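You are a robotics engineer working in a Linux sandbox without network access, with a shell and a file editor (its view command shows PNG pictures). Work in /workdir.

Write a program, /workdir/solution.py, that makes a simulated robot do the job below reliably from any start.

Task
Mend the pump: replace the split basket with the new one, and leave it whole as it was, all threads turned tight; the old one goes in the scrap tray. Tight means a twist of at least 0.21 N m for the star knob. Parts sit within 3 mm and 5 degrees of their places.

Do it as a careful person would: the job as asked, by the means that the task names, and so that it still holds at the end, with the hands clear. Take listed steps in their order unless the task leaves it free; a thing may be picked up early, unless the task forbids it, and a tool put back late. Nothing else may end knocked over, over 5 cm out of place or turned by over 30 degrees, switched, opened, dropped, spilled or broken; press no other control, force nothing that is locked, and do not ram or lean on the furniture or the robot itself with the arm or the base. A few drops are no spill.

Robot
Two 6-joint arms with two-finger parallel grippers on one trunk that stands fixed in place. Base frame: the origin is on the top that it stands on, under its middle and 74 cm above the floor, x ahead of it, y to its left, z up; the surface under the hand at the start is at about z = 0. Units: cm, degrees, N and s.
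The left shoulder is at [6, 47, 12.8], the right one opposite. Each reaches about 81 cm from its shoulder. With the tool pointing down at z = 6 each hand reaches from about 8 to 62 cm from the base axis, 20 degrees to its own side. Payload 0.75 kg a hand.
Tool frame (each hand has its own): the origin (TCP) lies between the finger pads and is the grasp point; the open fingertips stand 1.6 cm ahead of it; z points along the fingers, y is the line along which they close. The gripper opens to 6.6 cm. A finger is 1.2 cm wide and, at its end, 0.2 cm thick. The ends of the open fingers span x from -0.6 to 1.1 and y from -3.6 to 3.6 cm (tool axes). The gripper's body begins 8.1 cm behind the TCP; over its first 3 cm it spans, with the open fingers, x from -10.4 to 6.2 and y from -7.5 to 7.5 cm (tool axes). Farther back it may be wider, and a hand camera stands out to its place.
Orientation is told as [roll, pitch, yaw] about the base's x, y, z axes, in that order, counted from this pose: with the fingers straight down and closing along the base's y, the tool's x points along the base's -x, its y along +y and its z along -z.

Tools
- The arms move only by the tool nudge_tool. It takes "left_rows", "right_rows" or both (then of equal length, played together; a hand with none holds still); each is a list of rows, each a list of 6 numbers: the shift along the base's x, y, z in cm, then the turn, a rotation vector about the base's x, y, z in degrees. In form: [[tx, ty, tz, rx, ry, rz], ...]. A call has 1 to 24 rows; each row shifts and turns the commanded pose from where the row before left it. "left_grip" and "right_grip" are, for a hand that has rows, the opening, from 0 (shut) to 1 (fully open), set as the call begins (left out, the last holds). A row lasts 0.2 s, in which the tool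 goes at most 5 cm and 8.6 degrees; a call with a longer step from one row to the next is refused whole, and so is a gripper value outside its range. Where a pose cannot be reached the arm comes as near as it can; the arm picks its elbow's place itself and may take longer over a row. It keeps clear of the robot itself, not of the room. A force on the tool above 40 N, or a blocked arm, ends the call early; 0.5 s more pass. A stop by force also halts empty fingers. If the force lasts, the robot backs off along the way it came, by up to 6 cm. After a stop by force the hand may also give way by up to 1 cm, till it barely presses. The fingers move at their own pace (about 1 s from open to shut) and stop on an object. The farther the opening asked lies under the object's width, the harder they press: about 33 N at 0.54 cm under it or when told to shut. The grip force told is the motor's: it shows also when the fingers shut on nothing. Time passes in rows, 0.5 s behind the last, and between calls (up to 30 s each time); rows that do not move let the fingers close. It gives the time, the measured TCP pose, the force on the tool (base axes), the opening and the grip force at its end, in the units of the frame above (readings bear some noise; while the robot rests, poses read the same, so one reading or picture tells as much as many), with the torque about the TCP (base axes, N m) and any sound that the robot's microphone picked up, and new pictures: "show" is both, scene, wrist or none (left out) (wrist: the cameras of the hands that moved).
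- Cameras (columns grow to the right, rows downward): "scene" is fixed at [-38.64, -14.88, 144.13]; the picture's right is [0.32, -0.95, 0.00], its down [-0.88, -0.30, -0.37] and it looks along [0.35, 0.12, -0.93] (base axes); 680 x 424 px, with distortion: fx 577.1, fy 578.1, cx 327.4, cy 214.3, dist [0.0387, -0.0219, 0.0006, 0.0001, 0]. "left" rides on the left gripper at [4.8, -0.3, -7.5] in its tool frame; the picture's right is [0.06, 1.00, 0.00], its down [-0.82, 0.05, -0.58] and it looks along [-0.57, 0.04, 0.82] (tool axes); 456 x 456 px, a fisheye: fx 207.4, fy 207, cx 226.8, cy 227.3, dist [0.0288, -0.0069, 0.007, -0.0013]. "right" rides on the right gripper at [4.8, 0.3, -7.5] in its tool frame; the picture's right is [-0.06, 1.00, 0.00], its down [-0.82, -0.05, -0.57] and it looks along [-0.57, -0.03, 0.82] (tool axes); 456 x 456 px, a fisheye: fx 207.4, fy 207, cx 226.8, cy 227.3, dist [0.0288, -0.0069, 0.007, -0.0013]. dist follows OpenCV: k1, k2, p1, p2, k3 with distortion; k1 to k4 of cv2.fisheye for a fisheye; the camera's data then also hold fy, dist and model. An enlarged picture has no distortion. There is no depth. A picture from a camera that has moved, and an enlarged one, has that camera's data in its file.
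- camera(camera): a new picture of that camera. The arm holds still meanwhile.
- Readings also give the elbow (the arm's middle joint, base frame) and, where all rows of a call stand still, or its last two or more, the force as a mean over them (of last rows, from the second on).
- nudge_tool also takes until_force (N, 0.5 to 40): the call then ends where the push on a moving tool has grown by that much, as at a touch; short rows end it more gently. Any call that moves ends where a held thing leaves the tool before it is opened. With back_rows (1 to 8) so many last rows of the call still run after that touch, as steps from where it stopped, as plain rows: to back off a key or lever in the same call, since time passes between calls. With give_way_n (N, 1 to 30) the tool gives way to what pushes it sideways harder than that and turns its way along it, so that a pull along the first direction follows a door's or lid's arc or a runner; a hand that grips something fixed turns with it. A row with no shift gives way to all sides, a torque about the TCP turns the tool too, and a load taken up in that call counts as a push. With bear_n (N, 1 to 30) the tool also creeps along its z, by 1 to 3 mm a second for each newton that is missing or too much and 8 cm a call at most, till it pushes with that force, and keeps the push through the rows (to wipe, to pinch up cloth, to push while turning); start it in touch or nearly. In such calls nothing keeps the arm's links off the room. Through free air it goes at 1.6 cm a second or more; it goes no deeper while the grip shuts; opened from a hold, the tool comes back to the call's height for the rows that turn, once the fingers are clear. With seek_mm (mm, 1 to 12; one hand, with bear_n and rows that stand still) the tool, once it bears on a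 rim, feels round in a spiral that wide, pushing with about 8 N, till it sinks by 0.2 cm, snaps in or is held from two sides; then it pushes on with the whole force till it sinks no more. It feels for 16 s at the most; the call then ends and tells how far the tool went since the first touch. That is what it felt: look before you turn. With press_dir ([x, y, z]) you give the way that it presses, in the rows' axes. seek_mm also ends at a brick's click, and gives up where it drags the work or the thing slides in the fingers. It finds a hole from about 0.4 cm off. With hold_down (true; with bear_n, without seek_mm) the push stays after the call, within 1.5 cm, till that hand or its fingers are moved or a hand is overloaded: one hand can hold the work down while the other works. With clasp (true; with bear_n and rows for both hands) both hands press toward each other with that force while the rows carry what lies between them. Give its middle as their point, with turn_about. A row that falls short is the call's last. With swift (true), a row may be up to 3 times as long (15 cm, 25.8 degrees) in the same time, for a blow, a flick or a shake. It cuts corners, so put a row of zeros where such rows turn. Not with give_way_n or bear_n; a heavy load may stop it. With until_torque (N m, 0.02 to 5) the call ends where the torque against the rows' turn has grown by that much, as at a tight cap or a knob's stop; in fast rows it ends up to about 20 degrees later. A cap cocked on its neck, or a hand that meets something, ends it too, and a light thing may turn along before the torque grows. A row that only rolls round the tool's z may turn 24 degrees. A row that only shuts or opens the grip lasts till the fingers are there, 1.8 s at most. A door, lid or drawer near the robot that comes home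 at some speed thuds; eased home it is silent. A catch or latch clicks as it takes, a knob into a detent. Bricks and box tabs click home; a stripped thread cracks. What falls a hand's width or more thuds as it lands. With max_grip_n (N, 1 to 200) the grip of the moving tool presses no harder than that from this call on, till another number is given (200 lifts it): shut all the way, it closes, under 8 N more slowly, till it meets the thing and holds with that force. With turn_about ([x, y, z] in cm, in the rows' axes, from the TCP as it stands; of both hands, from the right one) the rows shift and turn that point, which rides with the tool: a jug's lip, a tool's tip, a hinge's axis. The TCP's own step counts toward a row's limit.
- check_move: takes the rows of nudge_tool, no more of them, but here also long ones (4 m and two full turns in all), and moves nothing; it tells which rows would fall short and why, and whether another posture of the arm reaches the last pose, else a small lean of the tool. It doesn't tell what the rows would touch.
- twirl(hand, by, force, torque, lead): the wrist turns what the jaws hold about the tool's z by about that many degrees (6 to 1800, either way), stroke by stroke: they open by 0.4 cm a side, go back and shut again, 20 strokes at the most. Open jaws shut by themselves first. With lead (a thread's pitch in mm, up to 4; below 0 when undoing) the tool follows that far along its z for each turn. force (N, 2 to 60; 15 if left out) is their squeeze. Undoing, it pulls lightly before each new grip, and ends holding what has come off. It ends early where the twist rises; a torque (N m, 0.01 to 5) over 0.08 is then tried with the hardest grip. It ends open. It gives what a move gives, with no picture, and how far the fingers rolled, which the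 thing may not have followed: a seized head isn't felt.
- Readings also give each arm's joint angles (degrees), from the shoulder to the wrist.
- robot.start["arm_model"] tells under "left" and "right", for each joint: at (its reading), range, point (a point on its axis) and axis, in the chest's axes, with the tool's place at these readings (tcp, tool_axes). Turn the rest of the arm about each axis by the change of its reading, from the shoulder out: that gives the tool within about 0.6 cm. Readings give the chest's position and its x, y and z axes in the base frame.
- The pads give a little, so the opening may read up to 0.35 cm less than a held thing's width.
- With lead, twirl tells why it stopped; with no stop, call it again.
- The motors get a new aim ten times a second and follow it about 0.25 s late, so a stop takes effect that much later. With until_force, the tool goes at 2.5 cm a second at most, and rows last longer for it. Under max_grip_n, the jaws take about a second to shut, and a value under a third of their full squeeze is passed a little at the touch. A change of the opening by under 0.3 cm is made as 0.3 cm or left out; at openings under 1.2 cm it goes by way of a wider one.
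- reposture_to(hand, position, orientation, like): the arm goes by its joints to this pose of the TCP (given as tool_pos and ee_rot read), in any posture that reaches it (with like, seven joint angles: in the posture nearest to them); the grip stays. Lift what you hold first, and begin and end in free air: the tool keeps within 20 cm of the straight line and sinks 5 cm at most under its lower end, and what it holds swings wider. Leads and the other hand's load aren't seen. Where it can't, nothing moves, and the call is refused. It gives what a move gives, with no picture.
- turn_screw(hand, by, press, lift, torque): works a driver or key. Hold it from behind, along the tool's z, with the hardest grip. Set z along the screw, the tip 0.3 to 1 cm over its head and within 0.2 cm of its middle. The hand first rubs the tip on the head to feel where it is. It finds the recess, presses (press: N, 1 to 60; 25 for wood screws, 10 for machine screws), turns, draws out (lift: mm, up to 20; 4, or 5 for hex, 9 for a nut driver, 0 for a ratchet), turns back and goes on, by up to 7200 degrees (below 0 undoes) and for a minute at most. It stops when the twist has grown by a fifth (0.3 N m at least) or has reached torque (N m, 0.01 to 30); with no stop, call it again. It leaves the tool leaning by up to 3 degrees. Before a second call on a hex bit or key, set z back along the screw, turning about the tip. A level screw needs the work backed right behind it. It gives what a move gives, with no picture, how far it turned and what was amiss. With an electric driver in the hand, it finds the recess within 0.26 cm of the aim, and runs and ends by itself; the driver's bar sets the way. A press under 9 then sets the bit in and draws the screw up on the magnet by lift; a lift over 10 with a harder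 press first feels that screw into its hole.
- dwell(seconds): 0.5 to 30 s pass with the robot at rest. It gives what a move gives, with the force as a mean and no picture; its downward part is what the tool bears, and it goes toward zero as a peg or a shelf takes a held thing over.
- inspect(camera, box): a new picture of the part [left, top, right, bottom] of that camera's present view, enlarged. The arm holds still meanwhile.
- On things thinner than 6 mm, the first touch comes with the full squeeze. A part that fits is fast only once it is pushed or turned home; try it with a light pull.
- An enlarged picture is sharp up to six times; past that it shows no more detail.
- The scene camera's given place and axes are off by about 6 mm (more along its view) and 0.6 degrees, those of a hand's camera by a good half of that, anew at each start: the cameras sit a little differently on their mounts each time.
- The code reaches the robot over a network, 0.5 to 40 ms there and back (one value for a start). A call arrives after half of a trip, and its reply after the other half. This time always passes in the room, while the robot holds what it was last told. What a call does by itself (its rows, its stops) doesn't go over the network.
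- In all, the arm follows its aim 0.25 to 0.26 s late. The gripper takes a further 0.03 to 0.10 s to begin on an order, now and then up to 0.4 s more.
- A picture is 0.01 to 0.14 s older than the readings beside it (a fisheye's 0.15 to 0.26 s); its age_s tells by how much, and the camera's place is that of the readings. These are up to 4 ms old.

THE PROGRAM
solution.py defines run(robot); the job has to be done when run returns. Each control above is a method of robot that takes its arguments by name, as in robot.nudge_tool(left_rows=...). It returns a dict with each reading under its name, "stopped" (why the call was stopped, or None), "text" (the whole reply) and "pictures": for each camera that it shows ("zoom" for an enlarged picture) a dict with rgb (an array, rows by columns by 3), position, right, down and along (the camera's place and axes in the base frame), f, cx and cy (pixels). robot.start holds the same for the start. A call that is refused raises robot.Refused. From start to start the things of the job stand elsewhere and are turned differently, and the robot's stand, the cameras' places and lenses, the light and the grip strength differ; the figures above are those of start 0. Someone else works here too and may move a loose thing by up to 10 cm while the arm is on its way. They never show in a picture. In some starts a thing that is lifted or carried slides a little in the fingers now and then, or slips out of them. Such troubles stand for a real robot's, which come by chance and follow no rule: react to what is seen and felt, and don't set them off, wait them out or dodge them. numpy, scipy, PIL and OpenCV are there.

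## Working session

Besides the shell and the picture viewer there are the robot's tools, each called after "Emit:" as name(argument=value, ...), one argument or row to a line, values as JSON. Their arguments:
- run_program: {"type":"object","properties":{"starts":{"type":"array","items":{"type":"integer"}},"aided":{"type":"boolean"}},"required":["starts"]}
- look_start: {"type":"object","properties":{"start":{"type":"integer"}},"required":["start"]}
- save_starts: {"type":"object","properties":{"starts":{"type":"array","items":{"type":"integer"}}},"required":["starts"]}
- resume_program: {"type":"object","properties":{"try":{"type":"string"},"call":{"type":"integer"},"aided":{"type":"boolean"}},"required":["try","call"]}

Start 0 reads:
time_s: 0.0
left_tool_pos: [27.89, 7.72, 31.68]
left_ee_rot: [1.0, 0.6, -0.3]
left_contact_force: [-0.3, -0.2, 0.0]
left_moment: [-0.02, -0.02, 0.01]
left_width: 6.6
left_grasp_force: 0.1
left_joint angles: [60.9, 28.7, 0.0, 30.4, 0.0, 122.1, 60.6]
left_elbow: [15.5, 29.81, 36.21]
right_tool_pos: [29.82, -19.07, 31.76]
right_ee_rot: [-0.8, 0.7, -0.3]
right_contact_force: [-0.3, -1.0, 0.0]
right_moment: [0.0, 0.0, 0.0]
right_width: 6.6
right_grasp_force: 0.1
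right_joint angles: [49.5, 5.2, 0.0, 66.1, 0.1, 109.8, 49.8]
right_elbow: [11.6, -40.4, 42.11]
chest position: [0.01, -0.01, 12.8]
chest axes: [[1.0, 0.0004, 0.0], [-0.0004, 1.0, 0.0], [0.0, 0.0, 1.0]]
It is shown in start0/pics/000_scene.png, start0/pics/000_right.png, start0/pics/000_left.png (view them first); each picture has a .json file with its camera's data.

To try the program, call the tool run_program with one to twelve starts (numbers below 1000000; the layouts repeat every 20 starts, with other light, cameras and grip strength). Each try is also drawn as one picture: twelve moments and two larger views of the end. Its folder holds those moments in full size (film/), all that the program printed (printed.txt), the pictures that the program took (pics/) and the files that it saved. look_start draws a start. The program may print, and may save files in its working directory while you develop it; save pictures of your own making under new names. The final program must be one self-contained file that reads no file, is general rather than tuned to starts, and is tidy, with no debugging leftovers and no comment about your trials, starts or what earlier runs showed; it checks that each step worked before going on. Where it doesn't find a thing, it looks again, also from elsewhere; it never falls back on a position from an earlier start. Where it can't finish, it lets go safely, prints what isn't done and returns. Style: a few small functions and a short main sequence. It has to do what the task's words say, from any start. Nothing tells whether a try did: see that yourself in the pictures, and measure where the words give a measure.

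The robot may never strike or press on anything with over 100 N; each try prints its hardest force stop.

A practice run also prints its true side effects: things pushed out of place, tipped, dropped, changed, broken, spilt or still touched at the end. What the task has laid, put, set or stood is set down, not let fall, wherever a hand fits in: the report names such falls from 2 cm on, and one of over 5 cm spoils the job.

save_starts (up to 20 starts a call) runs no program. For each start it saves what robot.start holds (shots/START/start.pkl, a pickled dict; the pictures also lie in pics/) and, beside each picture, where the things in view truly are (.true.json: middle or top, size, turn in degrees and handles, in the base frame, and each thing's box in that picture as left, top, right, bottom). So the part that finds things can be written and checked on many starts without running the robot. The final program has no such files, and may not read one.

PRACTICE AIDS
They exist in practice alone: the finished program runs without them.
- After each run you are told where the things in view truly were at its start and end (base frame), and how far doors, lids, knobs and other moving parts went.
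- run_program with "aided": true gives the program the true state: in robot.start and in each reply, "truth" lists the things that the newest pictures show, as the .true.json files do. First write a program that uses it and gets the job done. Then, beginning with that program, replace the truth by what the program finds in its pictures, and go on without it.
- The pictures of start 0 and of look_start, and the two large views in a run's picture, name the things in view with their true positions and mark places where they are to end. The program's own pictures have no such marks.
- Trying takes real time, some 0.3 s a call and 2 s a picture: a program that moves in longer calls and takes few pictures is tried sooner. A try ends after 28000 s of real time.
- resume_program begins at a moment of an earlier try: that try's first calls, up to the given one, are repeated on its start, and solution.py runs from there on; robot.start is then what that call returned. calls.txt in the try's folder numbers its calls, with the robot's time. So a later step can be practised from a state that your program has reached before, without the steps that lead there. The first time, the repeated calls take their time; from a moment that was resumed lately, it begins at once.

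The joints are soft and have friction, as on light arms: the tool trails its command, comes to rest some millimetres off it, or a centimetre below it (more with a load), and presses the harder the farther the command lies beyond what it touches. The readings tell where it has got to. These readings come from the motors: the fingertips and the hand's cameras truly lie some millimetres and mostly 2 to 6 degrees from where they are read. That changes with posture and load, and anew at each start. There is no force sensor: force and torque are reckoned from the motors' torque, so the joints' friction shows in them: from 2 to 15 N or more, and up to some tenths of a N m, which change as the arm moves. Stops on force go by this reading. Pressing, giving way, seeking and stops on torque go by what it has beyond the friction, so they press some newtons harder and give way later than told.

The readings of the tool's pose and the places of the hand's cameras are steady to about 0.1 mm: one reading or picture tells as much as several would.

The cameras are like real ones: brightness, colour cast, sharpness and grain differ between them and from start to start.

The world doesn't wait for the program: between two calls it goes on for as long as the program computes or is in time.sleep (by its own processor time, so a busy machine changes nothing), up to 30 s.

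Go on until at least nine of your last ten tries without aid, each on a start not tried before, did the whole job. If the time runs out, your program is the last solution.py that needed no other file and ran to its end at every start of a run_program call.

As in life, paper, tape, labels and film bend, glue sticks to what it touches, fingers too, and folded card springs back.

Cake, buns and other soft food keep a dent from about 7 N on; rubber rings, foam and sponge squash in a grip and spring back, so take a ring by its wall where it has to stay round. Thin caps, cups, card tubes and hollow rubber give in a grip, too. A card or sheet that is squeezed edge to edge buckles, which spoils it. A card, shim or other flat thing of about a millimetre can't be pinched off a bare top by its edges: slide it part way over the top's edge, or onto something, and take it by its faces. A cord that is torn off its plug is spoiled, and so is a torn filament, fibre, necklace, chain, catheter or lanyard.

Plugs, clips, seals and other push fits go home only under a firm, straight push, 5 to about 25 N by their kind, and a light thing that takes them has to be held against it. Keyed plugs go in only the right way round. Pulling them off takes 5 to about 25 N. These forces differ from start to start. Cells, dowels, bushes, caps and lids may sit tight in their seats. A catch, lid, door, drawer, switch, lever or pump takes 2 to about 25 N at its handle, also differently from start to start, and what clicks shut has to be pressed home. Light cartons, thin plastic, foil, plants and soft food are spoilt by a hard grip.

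```bash
cd /workdir; ls -laR . | head -50; cat start0/pics/*.json; nproc; free -g; python3 -c "import cv2, numpy, scipy; print(cv2.__version__, numpy.__version__, scipy.__version__)"
```

```text
.:
total 16
drwxr-xr-x  4 agent agent 4096 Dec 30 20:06 .
drwxr-xr-x 22 root  root  4096 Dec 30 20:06 ..
drwxr-xr-x  2 agent agent 4096 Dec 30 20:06 pics
drwxr-xr-x  3 agent agent 4096 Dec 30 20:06 start0

./pics:
total 8
drwxr-xr-x 2 agent agent 4096 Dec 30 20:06 .
drwxr-xr-x 4 agent agent 4096 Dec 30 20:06 ..

./start0:
total 12
drwxr-xr-x 3 agent agent 4096 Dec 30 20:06 .
drwxr-xr-x 4 agent agent 4096 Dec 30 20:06 ..
drwxr-xr-x 2 agent agent 4096 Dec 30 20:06 pics

./start0/pics:
total 1016
drwxr-xr-x 2 agent agent   4096 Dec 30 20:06 .
drwxr-xr-x 3 agent agent   4096 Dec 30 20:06 ..
-rw-r--r-- 1 agent agent    268 Jan  1  1970 000_left.json
-rw-r--r-- 1 agent agent 313647 Jan  1  1970 000_left.png
-rw-r--r-- 1 agent agent    272 Jan  1  1970 000_right.json
-rw-r--r-- 1 agent agent 260786 Jan  1  1970 000_right.png
-rw-r--r-- 1 agent agent    275 Jan  1  1970 000_scene.json
-rw-r--r-- 1 agent agent 441626 Jan  1  1970 000_scene.png
{"position": [23.15, 7.39, 39.2], "right": [-0.0555, 0.9983, 0.0184], "down": [0.8225, 0.0353, 0.5676], "along": [0.5661, 0.0466, -0.8231], "f": 207.4, "cx": 226.8, "cy": 227.3, "fy": 207.0, "dist": [0.0288, -0.0069, 0.007, -0.0013], "model": "fisheye", "age_s": 0.21}{"position": [25.16, -18.7, 39.28], "right": [0.064, 0.9978, -0.0153], "down": [0.8238, -0.0441, 0.5651], "along": [0.5632, -0.0488, -0.8249], "f": 207.4, "cx": 226.8, "cy": 227.3, "fy": 207.0, "dist": [0.0288, -0.0069, 0.007, -0.0013], "model": "fisheye", "age_s": 0.181}{"position": [-38.64, -14.88, 144.13], "right": [0.3247, -0.9458, 0.0], "down": [-0.8778, -0.3013, -0.3725], "along":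 [0.3523, 0.1209, -0.928], "f": 577.1, "cx": 327.4, "cy": 214.3, "fy": 578.1, "dist": [0.0387, -0.0219, 0.0006, 0.0001, 0], "model": "radial", "age_s": 0.018}2
               total        used        free      shared  buff/cache   available
Mem:               3           0           3           0           0           3
Swap:              0           0           0
4.12.0 2.3.5 1.16.1
```

View /workdir/start0/pics/000_scene.png

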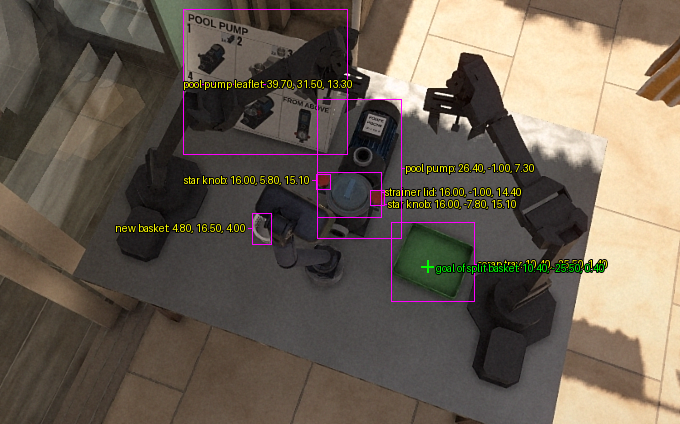

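View /workdir/start0/pics/000_right.png

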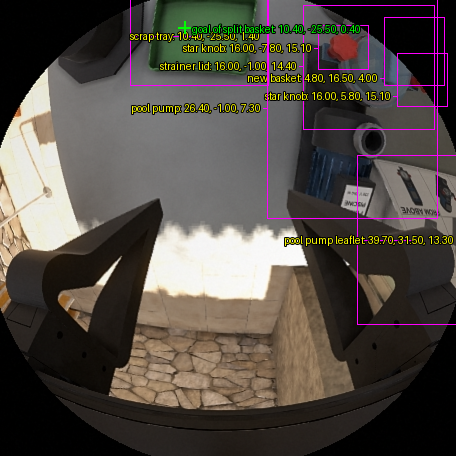

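View /workdir/start0/pics/000_left.png

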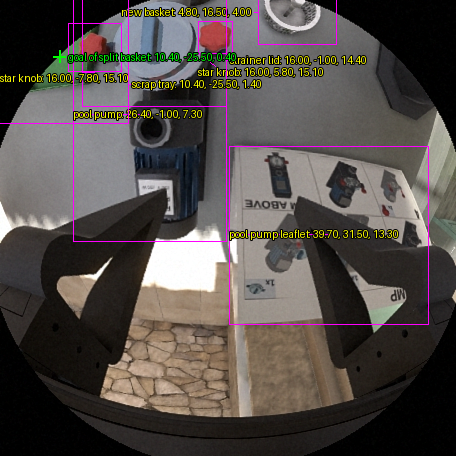

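Emit:
save_starts(
  starts=[0,1,2,3,4,5,6,7,8,9,10,11,12,13,14,15,16,17,18,19],
)

```text
shots/0: start.pkl, pics/000_scene.true.json, pics/000_right.true.json, pics/000_left.true.json
shots/1: start.pkl, pics/000_scene.true.json, pics/000_right.true.json, pics/000_left.true.json
shots/2: start.pkl, pics/000_scene.true.json, pics/000_right.true.json, pics/000_left.true.json
shots/3: start.pkl, pics/000_scene.true.json, pics/000_right.true.json, pics/000_left.true.json
shots/4: start.pkl, pics/000_scene.true.json, pics/000_right.true.json, pics/000_left.true.json
shots/5: start.pkl, pics/000_scene.true.json, pics/000_right.true.json, pics/000_left.true.json
shots/6: start.pkl, pics/000_scene.true.json, pics/000_right.true.json, pics/000_left.true.json
shots/7: start.pkl, pics/000_scene.true.json, pics/000_right.true.json, pics/000_left.true.json
shots/8: start.pkl, pics/000_scene.true.json, pics/000_right.true.json, pics/000_left.true.json
shots/9: start.pkl, pics/000_scene.true.json, pics/000_right.true.json, pics/000_left.true.json
shots/10: start.pkl, pics/000_scene.true.json, pics/000_right.true.json, pics/000_left.true.json
shots/11: start.pkl, pics/000_scene.true.json, pics/000_right.true.json, pics/000_left.true.json
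shots/12: start.pkl, pics/000_scene.true.json, pics/000_right.true.json, pics/000_left.true.json
shots/13: start.pkl, pics/000_scene.true.json, pics/000_right.true.json, pics/000_left.true.json
shots/14: start.pkl, pics/000_scene.true.json, pics/000_right.true.json, pics/000_left.true.json
shots/15: start.pkl, pics/000_scene.true.json, pics/000_right.true.json, pics/000_left.true.json
shots/16: start.pkl, pics/000_scene.true.json, pics/000_right.true.json, pics/000_left.true.json
shots/17: start.pkl, pics/000_scene.true.json, pics/000_right.true.json, pics/000_left.true.json
shots/18: start.pkl, pics/000_scene.true.json, pics/000_right.true.json, pics/000_left.true.json
shots/19: start.pkl, pics/000_scene.true.json, pics/000_right.true.json, pics/000_left.true.json
```

Emit:
look_start(
  start=1,
)

```text
time_s: 0.0
left_tool_pos: [27.62, 8.73, 31.63]
left_ee_rot: [1.1, 0.6, -0.3]
left_contact_force: [0.0, 0.4, -0.7]
left_moment: [0.0, 0.0, 0.02]
left_width: 6.59
left_grasp_force: 0.1
left_joint angles: [60.5, 24.5, 0.0, 37.7, 0.0, 119.1, 60.2]
left_elbow: [14.81, 31.41, 37.61]
right_tool_pos: [26.04, -12.48, 31.69]
right_ee_rot: [-1.0, 0.6, 0.3]
right_contact_force: [1.5, 0.5, -0.2]
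right_moment: [-0.01, 0.01, 0.01]
right_width: 6.59
right_grasp_force: 0.1
right_joint angles: [59.8, 12.7, 0.0, 56.1, 0.0, 112.5, 59.5]
right_elbow: [12.19, -36.31, 40.8]
chest position: [0.01, -0.01, 12.8]
chest axes: [[1.0, 0.0, 0.0], [0.0, 1.0, 0.0], [0.0, 0.0, 1.0]]
pictures: runs/002_start1/pics/000_scene.png, runs/002_start1/pics/000_right.png, runs/002_start1/pics/000_left.png
```

```bash
cd /workdir; cat shots/0/pics/000_scene.true.json; echo; python3 -c "
import pickle
d=pickle.load(open('shots/0/start.pkl','rb'))
for k,v in d.items():
    if k=='pictures':
        for c,p in v.items():
            print(c,{a:(b if a!='rgb' else b.shape) for a,b in p.items()})
    else: print(k,':',v)
"; ls shots/0/pics
```

```text
{"time_s": 0.0, "things": [{"name": "new basket", "centre": [4.8, 16.5, 4.0], "size": [8.8, 8.8, 8.0], "yaw": -175.0, "tilt": 0, "foot_top_z": [0.0, 8.0], "box": [252, 213, 271, 244]}, {"name": "strainer lid", "centre": [16.0, -1.0, 14.4], "size": [16.0, 11.4, 5.2], "yaw": -90.0, "tilt": 0, "foot_top_z": [11.8, 17.0], "box": [317, 172, 381, 217]}, {"name": "star knob", "centre": [16.0, 5.8, 15.1], "size": [2.9, 3.4, 3.6], "yaw": -90.0, "tilt": 0, "foot_top_z": [13.3, 16.9], "box": [316, 174, 330, 189]}, {"name": "star knob", "centre": [16.0, -7.8, 15.1], "size": [2.9, 3.4, 3.6], "yaw": -90.0, "tilt": 0, "foot_top_z": [13.3, 16.9], "box": [370, 190, 384, 205]}, {"name": "poolpump scrap", "top": [10.4, -25.5, 0.4], "size": [16.4, 14.4], "yaw": -95.0}, {"name": "pool pump", "centre": [26.4, -1.0, 7.3], "size": [16.0, 38.4, 14.6], "yaw": -90.0, "tilt": 0, "foot_top_z": [0.0, 14.6], "box": [317, 99, 401, 238]}, {"name": "pool pump leaflet", "centre": [39.7, 31.5, 13.3], "size": [42.0, 19.3, 26.5], "yaw": -88.0, "tilt": 0, "foot_top_z": [0.0, 26.5], "box":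 [183, 9, 347, 154]}, {"name": "scrap tray", "centre": [10.4, -25.5, 1.4], "size": [17.0, 15.0, 2.8], "yaw": -95.0, "tilt": 0, "foot_top_z": [0.0, 2.8], "box": [391, 222, 474, 301]}]}
stopped : None
text : time_s: 0.0
left_tool_pos: [27.89, 7.72, 31.68]
left_ee_rot: [1.0, 0.6, -0.3]
left_contact_force: [-0.3, -0.2, 0.0]
left_moment: [-0.02, -0.02, 0.01]
left_width: 6.6
left_grasp_force: 0.1
left_joint angles: [60.9, 28.7, 0.0, 30.4, 0.0, 122.1, 60.6]
left_elbow: [15.5, 29.81, 36.21]
right_tool_pos: [29.82, -19.07, 31.76]
right_ee_rot: [-0.8, 0.7, -0.3]
right_contact_force: [-0.3, -1.0, 0.0]
right_moment: [0.0, 0.0, 0.0]
right_width: 6.6
right_grasp_force: 0.1
right_joint angles: [49.5, 5.2, 0.0, 66.1, 0.1, 109.8, 49.8]
right_elbow: [11.6, -40.4, 42.11]
chest position: [0.01, -0.01, 12.8]
chest axes: [[1.0, 0.0004, 0.0], [-0.0004, 1.0, 0.0], [0.0, 0.0, 1.0]]
time_s : 0.0
left_tool_pos : [27.89, 7.72, 31.68]
left_ee_rot : [1.0, 0.6, -0.3]
left_contact_force : [-0.3, -0.2, 0.0]
left_moment : [-0.02, -0.02, 0.01]
left_width : 6.6
left_grasp_force : 0.1
left_joint angles : [60.9, 28.7, 0.0, 30.4, 0.0, 122.1, 60.6]
left_elbow : [15.5, 29.81, 36.21]
right_tool_pos : [29.82, -19.07, 31.76]
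right_ee_rot : [-0.8, 0.7, -0.3]
right_contact_force : [-0.3, -1.0, 0.0]
right_moment : [0.0, 0.0, 0.0]
right_width : 6.6
right_grasp_force : 0.1
right_joint angles : [49.5, 5.2, 0.0, 66.1, 0.1, 109.8, 49.8]
right_elbow : [11.6, -40.4, 42.11]
chest position : [0.01, -0.01, 12.8]
chest axes : [[1.0, 0.0004, 0.0], [-0.0004, 1.0, 0.0], [0.0, 0.0, 1.0]]
scene {'position': array([-38.64, -14.88, 144.13]), 'right': array([ 0.3247, -0.9458,  0.    ]), 'down': array([-0.8778, -0.3013, -0.3725]), 'along': array([ 0.3523,  0.1209, -0.928 ]), 'f': 577.1, 'cx': 327.4, 'cy': 214.3, 'fy': 578.1, 'dist': array([ 0.0387, -0.0219,  0.0006,  0.0001,  0.    ]), 'model': 'radial', 'age_s': 0.018, 'rgb': (424, 680, 3)}
right {'position': array([ 25.16, -18.7 ,  39.28]), 'right': array([ 0.064 ,  0.9978, -0.0153]), 'down': array([ 0.8238, -0.0441,  0.5651]), 'along': array([ 0.5632, -0.0488, -0.8249]), 'f': 207.4, 'cx': 226.8, 'cy': 227.3, 'fy': 207.0, 'dist': array([ 0.0288, -0.0069,  0.007 , -0.0013]), 'model': 'fisheye', 'age_s': 0.181, 'rgb': (456, 456, 3)}
left {'position': array([23.15,  7.39, 39.2 ]), 'right': array([-0.0555,  0.9983,  0.0184]), 'down': array([0.8225, 0.0353, 0.5676]), 'along': array([ 0.5661,  0.0466, -0.8231]), 'f': 207.4, 'cx': 226.8, 'cy': 227.3, 'fy': 207.0, 'dist': array([ 0.0288, -0.0069,  0.007 , -0.0013]), 'model': 'fisheye', 'age_s': 0.21, 'rgb': (456, 456, 3)}
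arm_model : {'left': {'at': [60.87, 28.73, 0.01, 30.37, 0.01, 122.11, 60.56], 'range': [[-175.0, 175.0], [-104.0, 70.0], [0.0, 0.0], [2.0, 178.0], [-175.0, 175.0], [-105.0, 126.0], [-175.0, 175.0]], 'point': [[6.0, 47.0, -4.8], [6.0, 47.0, 0.0], [6.0, 47.0, 0.0], [15.56, 29.84, 23.45], [23.91, 14.85, 33.72], [28.09, 7.35, 38.85], [27.98, 7.54, 28.38]], 'axis': [[0.0, 0.0, -1.0], [0.8735, 0.4867, 0.0], [0.0, 0.0, 0.0], [0.8735, 0.4867, 0.0], [-0.4177, 0.7496, -0.5135], [0.8736, 0.4866, -0.0002], [0.0105, -0.0184, 0.9998]], 'slides': [False, False, False, False, False, False, False], 'tcp': [27.89, 7.72, 18.88], 'tool_axes': [[-0.9999, 0.0048, 0.0098], [0.0049, 0.9998, 0.0183], [-0.0097, 0.0184, -0.9998]]}, 'right': {'at': [49.51, 5.22, 0.0, 66.12, 0.06, 109.77, 49.76], 'range': [[-175.0, 175.0], [-104.0, 70.0], [0.0, 0.0], [2.0, 178.0], [-175.0, 175.0], [-105.0, 126.0], [-175.0, 175.0]], 'point': [[6.0, -47.0, -4.8], [6.0, -47.0, 0.0], [6.0, -47.0, 0.0], [11.62, -40.41, 29.34], [23.93, -26.0, 35.74], [30.08, -18.8, 38.94], [29.94, -18.95, 28.46]], 'axis': [[0.0, 0.0, 1.0], [-0.7605, 0.6494, 0.0], [0.0, 0.0, 0.0], [-0.7605, 0.6494, 0.0], [0.6152, 0.7205, 0.3199], [-0.7607, 0.6491, 0.0011], [-0.0134, -0.014, -0.9998]], 'slides': [False, False, False, False, False, False, False], 'tcp': [29.82, -19.08, 18.96], 'tool_axes': [[-0.9999, 0.0049, 0.0125], [0.0047, 0.9999, -0.0141], [-0.0126, -0.014, -0.9998]]}}
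000_left.json
000_left.png
000_left.true.json
000_right.json
000_right.png
000_right.true.json
000_scene.json
000_scene.png
000_scene.true.json
```

View /workdir/runs/002_start1/pics/000_scene.png

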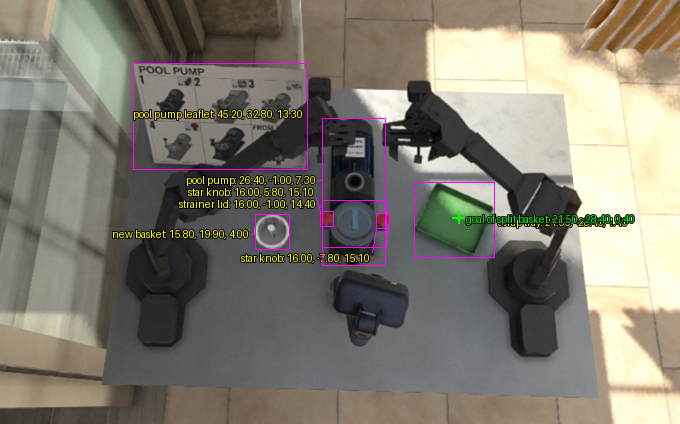

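```bash
cd /workdir; python3 -c "
import json,pickle
for s in range(20):
    d=json.load(open(f'shots/{s}/pics/000_scene.true.json'))
    st=pickle.load(open(f'shots/{s}/start.pkl','rb'))
    print('---',s, st['pictures']['scene']['position'], st['pictures']['scene']['f'], st['left_tool_pos'], st['right_tool_pos'], st['chest position'])
    for t in d['things']:
        if t['name']=='poolpump scrap': continue
        print('   ',t['name'],t.get('centre'),t['size'],t['yaw'])
"
python3 -c "
from PIL import Image
ims=[Image.open(f'/workdir/shots/{s}/pics/000_scene.png') for s in range(20)]
for k in range(2):
    W=Image.new('RGB',(680*3,424*4))
    for i,im in enumerate(ims[k*10:k*10+10]):
        W.paste(im,((i%3)*680,(i//3)*424))
    W.save(f'/workdir/pics/mont{k}.png')
"
```

```text
--- 0 [-38.64 -14.88 144.13] 577.1 [27.89, 7.72, 31.68] [29.82, -19.07, 31.76] [0.01, -0.01, 12.8]
    new basket [4.8, 16.5, 4.0] [8.8, 8.8, 8.0] -175.0
    strainer lid [16.0, -1.0, 14.4] [16.0, 11.4, 5.2] -90.0
    star knob [16.0, 5.8, 15.1] [2.9, 3.4, 3.6] -90.0
    star knob [16.0, -7.8, 15.1] [2.9, 3.4, 3.6] -90.0
    pool pump [26.4, -1.0, 7.3] [16.0, 38.4, 14.6] -90.0
    pool pump leaflet [39.7, 31.5, 13.3] [42.0, 19.3, 26.5] -88.0
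    scrap tray [10.4, -25.5, 1.4] [17.0, 15.0, 2.8] -95.0
--- 1 [-26.15   5.44 149.18] 577.1 [27.62, 8.73, 31.63] [26.04, -12.48, 31.69] [0.01, -0.01, 12.8]
    new basket [15.8, 19.9, 4.0] [8.8, 8.8, 8.0] -2.0
    strainer lid [16.0, -1.0, 14.4] [16.0, 11.4, 5.2] -90.0
    star knob [16.0, 5.8, 15.1] [2.9, 3.4, 3.6] -90.0
    star knob [16.0, -7.8, 15.1] [2.9, 3.4, 3.6] -90.0
    pool pump [26.4, -1.0, 7.3] [16.0, 38.4, 14.6] -90.0
    scrap tray [21.5, -28.4, 1.4] [17.0, 15.0, 2.8] -115.0
    pool pump leaflet [45.2, 32.8, 13.3] [42.0, 19.3, 26.5] -91.0
--- 2 [-9.82  0.41 63.96] 276.9 [28.49, 21.17, 31.78] [30.04, -46.95, 32.42] [0.0, 0.01, 12.79]
    new basket [17.7, 25.3, 4.0] [8.8, 8.8, 8.0] -154.0
    strainer lid [16.0, 4.0, 14.4] [16.0, 11.4, 5.2] -90.0
    star knob [16.0, 10.8, 15.1] [2.9, 3.4, 3.6] -90.0
    star knob [16.0, -2.8, 15.1] [2.9, 3.4, 3.6] -90.0
    pool pump [26.4, 4.0, 7.3] [16.0, 38.4, 14.6] -90.0
    pool pump leaflet [46.3, 37.1, 13.3] [42.0, 19.3, 26.5] -97.0
    scrap tray [21.4, -23.8, 1.4] [17.0, 15.0, 2.8] -71.0
--- 3 [ -1.07  27.97 115.01] 577.1 [29.69, 19.35, 31.74] [27.65, -8.14, 31.63] [0.01, 0.0, 12.8]
    new basket [27.9, 27.8, 4.0] [8.8, 8.8, 8.0] 133.0
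    strainer lid [26.0, 4.0, 14.4] [16.0, 11.4, 5.2] -90.0
    star knob [26.0, 10.8, 15.1] [2.9, 3.4, 3.6] -90.0
    star knob [26.0, -2.8, 15.1] [2.9, 3.4, 3.6] -90.0
    pool pump [36.4, 4.0, 7.3] [16.0, 38.4, 14.6] -90.0
    scrap tray [33.8, -20.9, 1.4] [17.0, 15.0, 2.8] -72.0
    pool pump leaflet [55.1, 38.1, 13.3] [42.0, 19.3, 26.5] -93.0
--- 4 [ -2.91 -23.14 115.08] 545.2 [29.06, 20.3, 31.76] [30.04, -47.01, 32.38] [-0.0, 0.01, 12.82]
    new basket [29.7, 30.3, 4.0] [8.8, 8.8, 8.0] 27.0
    strainer lid [26.0, 4.0, 14.4] [16.0, 11.4, 5.2] -90.0
    star knob [26.0, 10.8, 15.1] [2.9, 3.4, 3.6] -90.0
    star knob [26.0, -2.8, 15.1] [2.9, 3.4, 3.6] -90.0
    pool pump [36.4, 4.0, 7.3] [16.0, 38.4, 14.6] -90.0
    pool pump leaflet [52.2, 38.8, 13.3] [42.0, 19.3, 26.5] -75.0
    scrap tray [39.5, -26.5, 1.4] [17.0, 15.0, 2.8] -94.0
--- 5 [-22.72  10.89 154.4 ] 577.1 [29.98, 47.02, 32.4] [29.89, -29.29, 31.85] [0.0, 0.0, 12.81]
    new basket [9.5, 12.2, 4.0] [8.8, 8.8, 8.0] -49.0
    strainer lid [26.0, -6.0, 14.4] [16.0, 11.4, 5.2] -90.0
    star knob [26.0, 0.8, 15.1] [2.9, 3.4, 3.6] -90.0
    star knob [26.0, -12.8, 15.1] [2.9, 3.4, 3.6] -90.0
    scrap tray [30.5, -37.9, 1.4] [17.0, 15.0, 2.8] -74.0Traceback (most recent call last):
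  File "<string>", line 9, in <module>
    print('   ',t['name'],t.get('centre'),t['size'],t['yaw'])
                                          ~^^^^^^^^
KeyError: 'size'
```

```bash
cd /workdir; python3 -c "
import json,pickle
for s in range(5,20):
    d=json.load(open(f'shots/{s}/pics/000_scene.true.json'))
    st=pickle.load(open(f'shots/{s}/start.pkl','rb'))
    print('---',s, st['pictures']['scene']['position'], st['pictures']['scene']['f'], st['left_tool_pos'], st['right_tool_pos'], st['chest position'])
    for t in d['things']:
        if t['name']=='poolpump scrap': continue
        if 'size' not in t: print('   ',t); continue
        print('   ',t['name'],t.get('centre'),t['size'],t['yaw'])
"
python3 -c "
from PIL import Image
ims=[Image.open(f'/workdir/shots/{s}/pics/000_scene.png') for s in range(20)]
print([im.size for im in ims])
for k in range(2):
    W=Image.new('RGB',(680*3,424*4))
    for i,im in enumerate(ims[k*10:k*10+10]):
        W.paste(im,((i%3)*680,(i//3)*424))
    W.save(f'/workdir/pics/mont{k}.png')
"
```

```text
--- 5 [-22.72  10.89 154.4 ] 577.1 [29.98, 47.02, 32.4] [29.89, -29.29, 31.85] [0.0, 0.0, 12.81]
    new basket [9.5, 12.2, 4.0] [8.8, 8.8, 8.0] -49.0
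    strainer lid [26.0, -6.0, 14.4] [16.0, 11.4, 5.2] -90.0
    star knob [26.0, 0.8, 15.1] [2.9, 3.4, 3.6] -90.0
    star knob [26.0, -12.8, 15.1] [2.9, 3.4, 3.6] -90.0
    scrap tray [30.5, -37.9, 1.4] [17.0, 15.0, 2.8] -74.0
    {'name': 'garden sliding door', 'centre': [51.7, 71.3, 39.4], 'handles': [[-14.5, 77.1, 29.0]], 'moves': 'slides', 'axis': [1.0, 0.0, 0.0], 'now': 125.0, 'shut_open': [0.0, 125.0], 'box': [-28, -7, 176, 409]}
    pool pump [36.4, -6.0, 7.3] [16.0, 38.4, 14.6] -90.0
    pool pump leaflet [56.9, 27.7, 13.3] [42.0, 19.3, 26.5] -92.0
--- 6 [-23.89 -38.86 103.42] 577.1 [27.21, 9.88, 31.66] [30.84, -17.31, 31.74] [0.01, -0.03, 12.81]
    new basket [5.0, 11.5, 4.0] [8.8, 8.8, 8.0] 180.0
    strainer lid [21.0, -1.0, 14.4] [16.0, 11.4, 5.2] -90.0
    star knob [21.0, 5.8, 15.1] [2.9, 3.4, 3.6] -90.0
    star knob [21.0, -7.8, 15.1] [2.9, 3.4, 3.6] -90.0
    pool pump [31.4, -1.0, 7.3] [16.0, 38.4, 14.6] -90.0
    scrap tray [25.5, -24.5, 1.4] [17.0, 15.0, 2.8] -93.0
    pool pump leaflet [42.7, 33.3, 13.3] [42.0, 19.3, 26.5] -93.0
--- 7 [-17.62  56.22 102.82] 538.0 [29.24, 19.95, 31.76] [27.15, -9.77, 31.7] [0.01, 0.0, 12.8]
    new basket [12.7, 26.2, 4.0] [8.8, 8.8, 8.0] 132.0
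    strainer lid [16.0, 4.0, 14.4] [16.0, 11.4, 5.2] -90.0
    star knob [16.0, 10.8, 15.1] [2.9, 3.4, 3.6] -90.0
    star knob [16.0, -2.8, 15.1] [2.9, 3.4, 3.6] -90.0
    pool pump [26.4, 4.0, 7.3] [16.0, 38.4, 14.6] -90.0
    pool pump leaflet [39.7, 36.2, 13.3] [42.0, 19.3, 26.5] -78.0
    scrap tray [28.9, -28.5, 1.4] [17.0, 15.0, 2.8] -100.0
--- 8 [-19.07  -5.54 150.37] 577.1 [30.01, 46.93, 32.44] [27.9, -21.88, 31.76] [-0.01, -0.01, 12.82]
    new basket [27.8, 17.1, 4.0] [8.8, 8.8, 8.0] 2.0
    strainer lid [21.0, -6.0, 14.4] [16.0, 11.4, 5.2] -90.0
    star knob [21.0, 0.8, 15.1] [2.9, 3.4, 3.6] -90.0
    star knob [21.0, -12.8, 15.1] [2.9, 3.4, 3.6] -90.0
    {'name': 'garden sliding door', 'centre': [46.7, 71.3, 39.4], 'handles': [[-19.5, 77.1, 29.0]], 'moves': 'slides', 'axis': [1.0, 0.0, 0.0], 'now': 125.0, 'shut_open': [0.0, 125.0], 'box': [-28, -7, 262, 349]}
    pool pump [31.4, -6.0, 7.3] [16.0, 38.4, 14.6] -90.0
    scrap tray [33.6, -27.5, 1.4] [17.0, 15.0, 2.8] -112.0
    pool pump leaflet [52.7, 26.4, 13.3] [42.0, 19.3, 26.5] -87.0
--- 9 [-10.79  27.67 121.95] 577.1 [27.73, 22.08, 31.77] [30.04, -46.93, 32.39] [-0.0, 0.02, 12.78]
    new basket [27.0, 36.4, 4.0] [8.8, 8.8, 8.0] -112.0
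    strainer lid [26.0, 9.0, 14.4] [16.0, 11.4, 5.2] -90.0
    star knob [26.0, 15.8, 15.1] [2.9, 3.4, 3.6] -90.0
    star knob [26.0, 2.2, 15.1] [2.9, 3.4, 3.6] -90.0
    pool pump [36.4, 9.0, 7.3] [16.0, 38.4, 14.6] -90.0
    pool pump leaflet [54.9, 41.7, 13.3] [42.0, 19.3, 26.5] -88.0
--- 10 [-20.65  39.01 150.07] 577.1 [29.26, 19.94, 31.81] [30.02, -46.97, 32.39] [0.01, 0.01, 12.8]
    new basket [20.4, 20.5, 4.0] [8.8, 8.8, 8.0] 70.0
    strainer lid [26.0, 4.0, 14.4] [16.0, 11.4, 5.2] -90.0
    star knob [26.0, 10.8, 15.1] [2.9, 3.4, 3.6] -90.0
    star knob [26.0, -2.8, 15.1] [2.9, 3.4, 3.6] -90.0
    pool pump [36.4, 4.0, 7.3] [16.0, 38.4, 14.6] -90.0
    pool pump leaflet [56.1, 39.1, 13.3] [42.0, 19.3, 26.5] -81.0
--- 11 [-21.39  32.84 145.16] 577.1 [26.73, 11.01, 31.68] [25.93, -12.71, 31.75] [0.0, -0.01, 12.81]
    new basket [27.9, 24.0, 4.0] [8.8, 8.8, 8.0] -50.0
    strainer lid [21.0, -1.0, 14.4] [16.0, 11.4, 5.2] -90.0
    star knob [21.0, 5.8, 15.1] [2.9, 3.4, 3.6] -90.0
    star knob [21.0, -7.8, 15.1] [2.9, 3.4, 3.6] -90.0
    pool pump [31.4, -1.0, 7.3] [16.0, 38.4, 14.6] -90.0
    scrap tray [24.3, -26.0, 1.4] [17.0, 15.0, 2.8] -121.0
    pool pump leaflet [48.4, 33.0, 13.3] [42.0, 19.3, 26.5] -91.0
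--- 12 [-35.16 -77.68  63.36] 577.1 [27.3, 22.69, 34.17] [30.05, -46.99, 32.44] [-0.0, 0.01, 12.81]
    new basket [22.1, 31.5, 4.0] [8.8, 8.8, 8.0] 135.0
    strainer lid [26.0, 9.0, 14.4] [16.0, 11.4, 5.2] -90.0
    star knob [26.0, 15.8, 15.1] [2.9, 3.4, 3.6] -90.0
    star knob [26.0, 2.2, 15.1] [2.9, 3.4, 3.6] -90.0
    pool pump [36.4, 9.0, 7.3] [16.0, 38.4, 14.6] -90.0
    pool pump leaflet [53.9, 42.7, 13.3] [42.0, 19.3, 26.5] -97.0
--- 13 [-36.49 -44.68  92.67] 558.9 [29.57, 19.55, 31.83] [27.25, -9.52, 31.64] [-0.01, 0.01, 12.8]
    new basket [12.7, 21.6, 4.0] [8.8, 8.8, 8.0] -178.0
    strainer lid [16.0, 4.0, 14.4] [16.0, 11.4, 5.2] -90.0
    star knob [16.0, 10.8, 15.1] [2.9, 3.4, 3.6] -90.0
    star knob [16.0, -2.8, 15.1] [2.9, 3.4, 3.6] -90.0
    pool pump [26.4, 4.0, 7.3] [16.0, 38.4, 14.6] -90.0
    pool pump leaflet [43.6, 40.1, 13.3] [42.0, 19.3, 26.5] -97.0
    scrap tray [21.8, -27.5, 1.4] [17.0, 15.0, 2.8] -77.0
--- 14 [-9.86 -0.58 63.95] 291.9 [29.62, 19.37, 31.78] [30.01, -46.98, 32.41] [0.01, -0.0, 12.81]
    new basket [16.7, 25.0, 4.0] [8.8, 8.8, 8.0] -103.0
    strainer lid [21.0, 4.0, 14.4] [16.0, 11.4, 5.2] -90.0
    star knob [21.0, 10.8, 15.1] [2.9, 3.4, 3.6] -90.0
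    star knob [21.0, -2.8, 15.1] [2.9, 3.4, 3.6] -90.0
    pool pump [31.4, 4.0, 7.3] [16.0, 38.4, 14.6] -90.0
    pool pump leaflet [43.8, 36.5, 13.3] [42.0, 19.3, 26.5] -108.0
    scrap tray [21.7, -19.5, 1.4] [17.0, 15.0, 2.8] -116.0
--- 15 [ -7.51 -48.61  91.26] 450.2 [25.64, 13.53, 31.69] [27.83, -7.51, 31.69] [0.01, -0.0, 12.79]
    new basket [9.0, 20.2, 4.0] [8.8, 8.8, 8.0] 83.0
    strainer lid [16.0, 4.0, 14.4] [16.0, 11.4, 5.2] -90.0
    star knob [16.0, 10.8, 15.1] [2.9, 3.4, 3.6] -90.0
    star knob [16.0, -2.8, 15.1] [2.9, 3.4, 3.6] -90.0
    pool pump [26.4, 4.0, 7.3] [16.0, 38.4, 14.6] -90.0
    pool pump leaflet [41.8, 38.9, 13.3] [42.0, 19.3, 26.5] -73.0
    scrap tray [9.4, -20.4, 1.4] [17.0, 15.0, 2.8] -86.0
--- 16 [-36.86  75.3   70.05] 557.4 [27.4, 9.3, 31.64] [30.79, -17.43, 31.73] [-0.01, -0.01, 12.79]
    new basket [19.7, 23.8, 4.0] [8.8, 8.8, 8.0] -6.0
    strainer lid [21.0, -1.0, 14.4] [16.0, 11.4, 5.2] -90.0
    star knob [21.0, 5.8, 15.1] [2.9, 3.4, 3.6] -90.0
    star knob [21.0, -7.8, 15.1] [2.9, 3.4, 3.6] -90.0
    pool pump [31.4, -1.0, 7.3] [16.0, 38.4, 14.6] -90.0
    scrap tray [15.9, -29.0, 1.4] [17.0, 15.0, 2.8] -115.0
    pool pump leaflet [39.0, 36.4, 13.3] [42.0, 19.3, 26.5] -94.0
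--- 17 [-39.24  -6.11 149.75] 577.1 [28.3, 21.37, 31.76] [30.05, -47.05, 32.42] [-0.0, 0.01, 12.78]
    new basket [22.2, 30.1, 4.0] [8.8, 8.8, 8.0] 107.0
    strainer lid [16.0, 4.0, 14.4] [16.0, 11.4, 5.2] -90.0
    star knob [16.0, 10.8, 15.1] [2.9, 3.4, 3.6] -90.0
    star knob [16.0, -2.8, 15.1] [2.9, 3.4, 3.6] -90.0
    pool pump [26.4, 4.0, 7.3] [16.0, 38.4, 14.6] -90.0
    pool pump leaflet [43.9, 38.0, 13.3] [42.0, 19.3, 26.5] -89.0
    scrap tray [20.1, -21.7, 1.4] [17.0, 15.0, 2.8] -75.0
--- 18 [-19.79  16.18 147.46] 577.1 [27.85, 7.99, 31.66] [27.05, -10.04, 31.7] [-0.0, -0.02, 12.79]
    new basket [25.2, 18.1, 4.0] [8.8, 8.8, 8.0] -110.0
    strainer lid [21.0, -1.0, 14.4] [16.0, 11.4, 5.2] -90.0
    star knob [21.0, 5.8, 15.1] [2.9, 3.4, 3.6] -90.0
    star knob [21.0, -7.8, 15.1] [2.9, 3.4, 3.6] -90.0
    pool pump [31.4, -1.0, 7.3] [16.0, 38.4, 14.6] -90.0
    scrap tray [15.7, -21.8, 1.4] [17.0, 15.0, 2.8] -58.0
    pool pump leaflet [51.4, 31.0, 13.3] [42.0, 19.3, 26.5] -89.0
--- 19 [-45.89 -71.07 122.97] 577.1 [29.35, 19.81, 31.73] [30.02, -46.99, 32.43] [0.0, -0.0, 12.82]
    new basket [17.4, 20.1, 4.0] [8.8, 8.8, 8.0] -142.0
    strainer lid [16.0, 4.0, 14.4] [16.0, 11.4, 5.2] -90.0
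    star knob [16.0, 10.8, 15.1] [2.9, 3.4, 3.6] -90.0
    star knob [16.0, -2.8, 15.1] [2.9, 3.4, 3.6] -90.0
    pool pump [26.4, 4.0, 7.3] [16.0, 38.4, 14.6] -90.0
    pool pump leaflet [44.4, 37.5, 13.3] [42.0, 19.3, 26.5] -93.0
    scrap tray [22.9, -24.6, 1.4] [17.0, 15.0, 2.8] -65.0
[(680, 424), (680, 424), (680, 424), (680, 424), (680, 424), (680, 424), (680, 424), (680, 424), (680, 424), (680, 424), (680, 424), (680, 424), (680, 424), (680, 424), (680, 424), (680, 424), (680, 424), (680, 424), (680, 424), (680, 424)]
```

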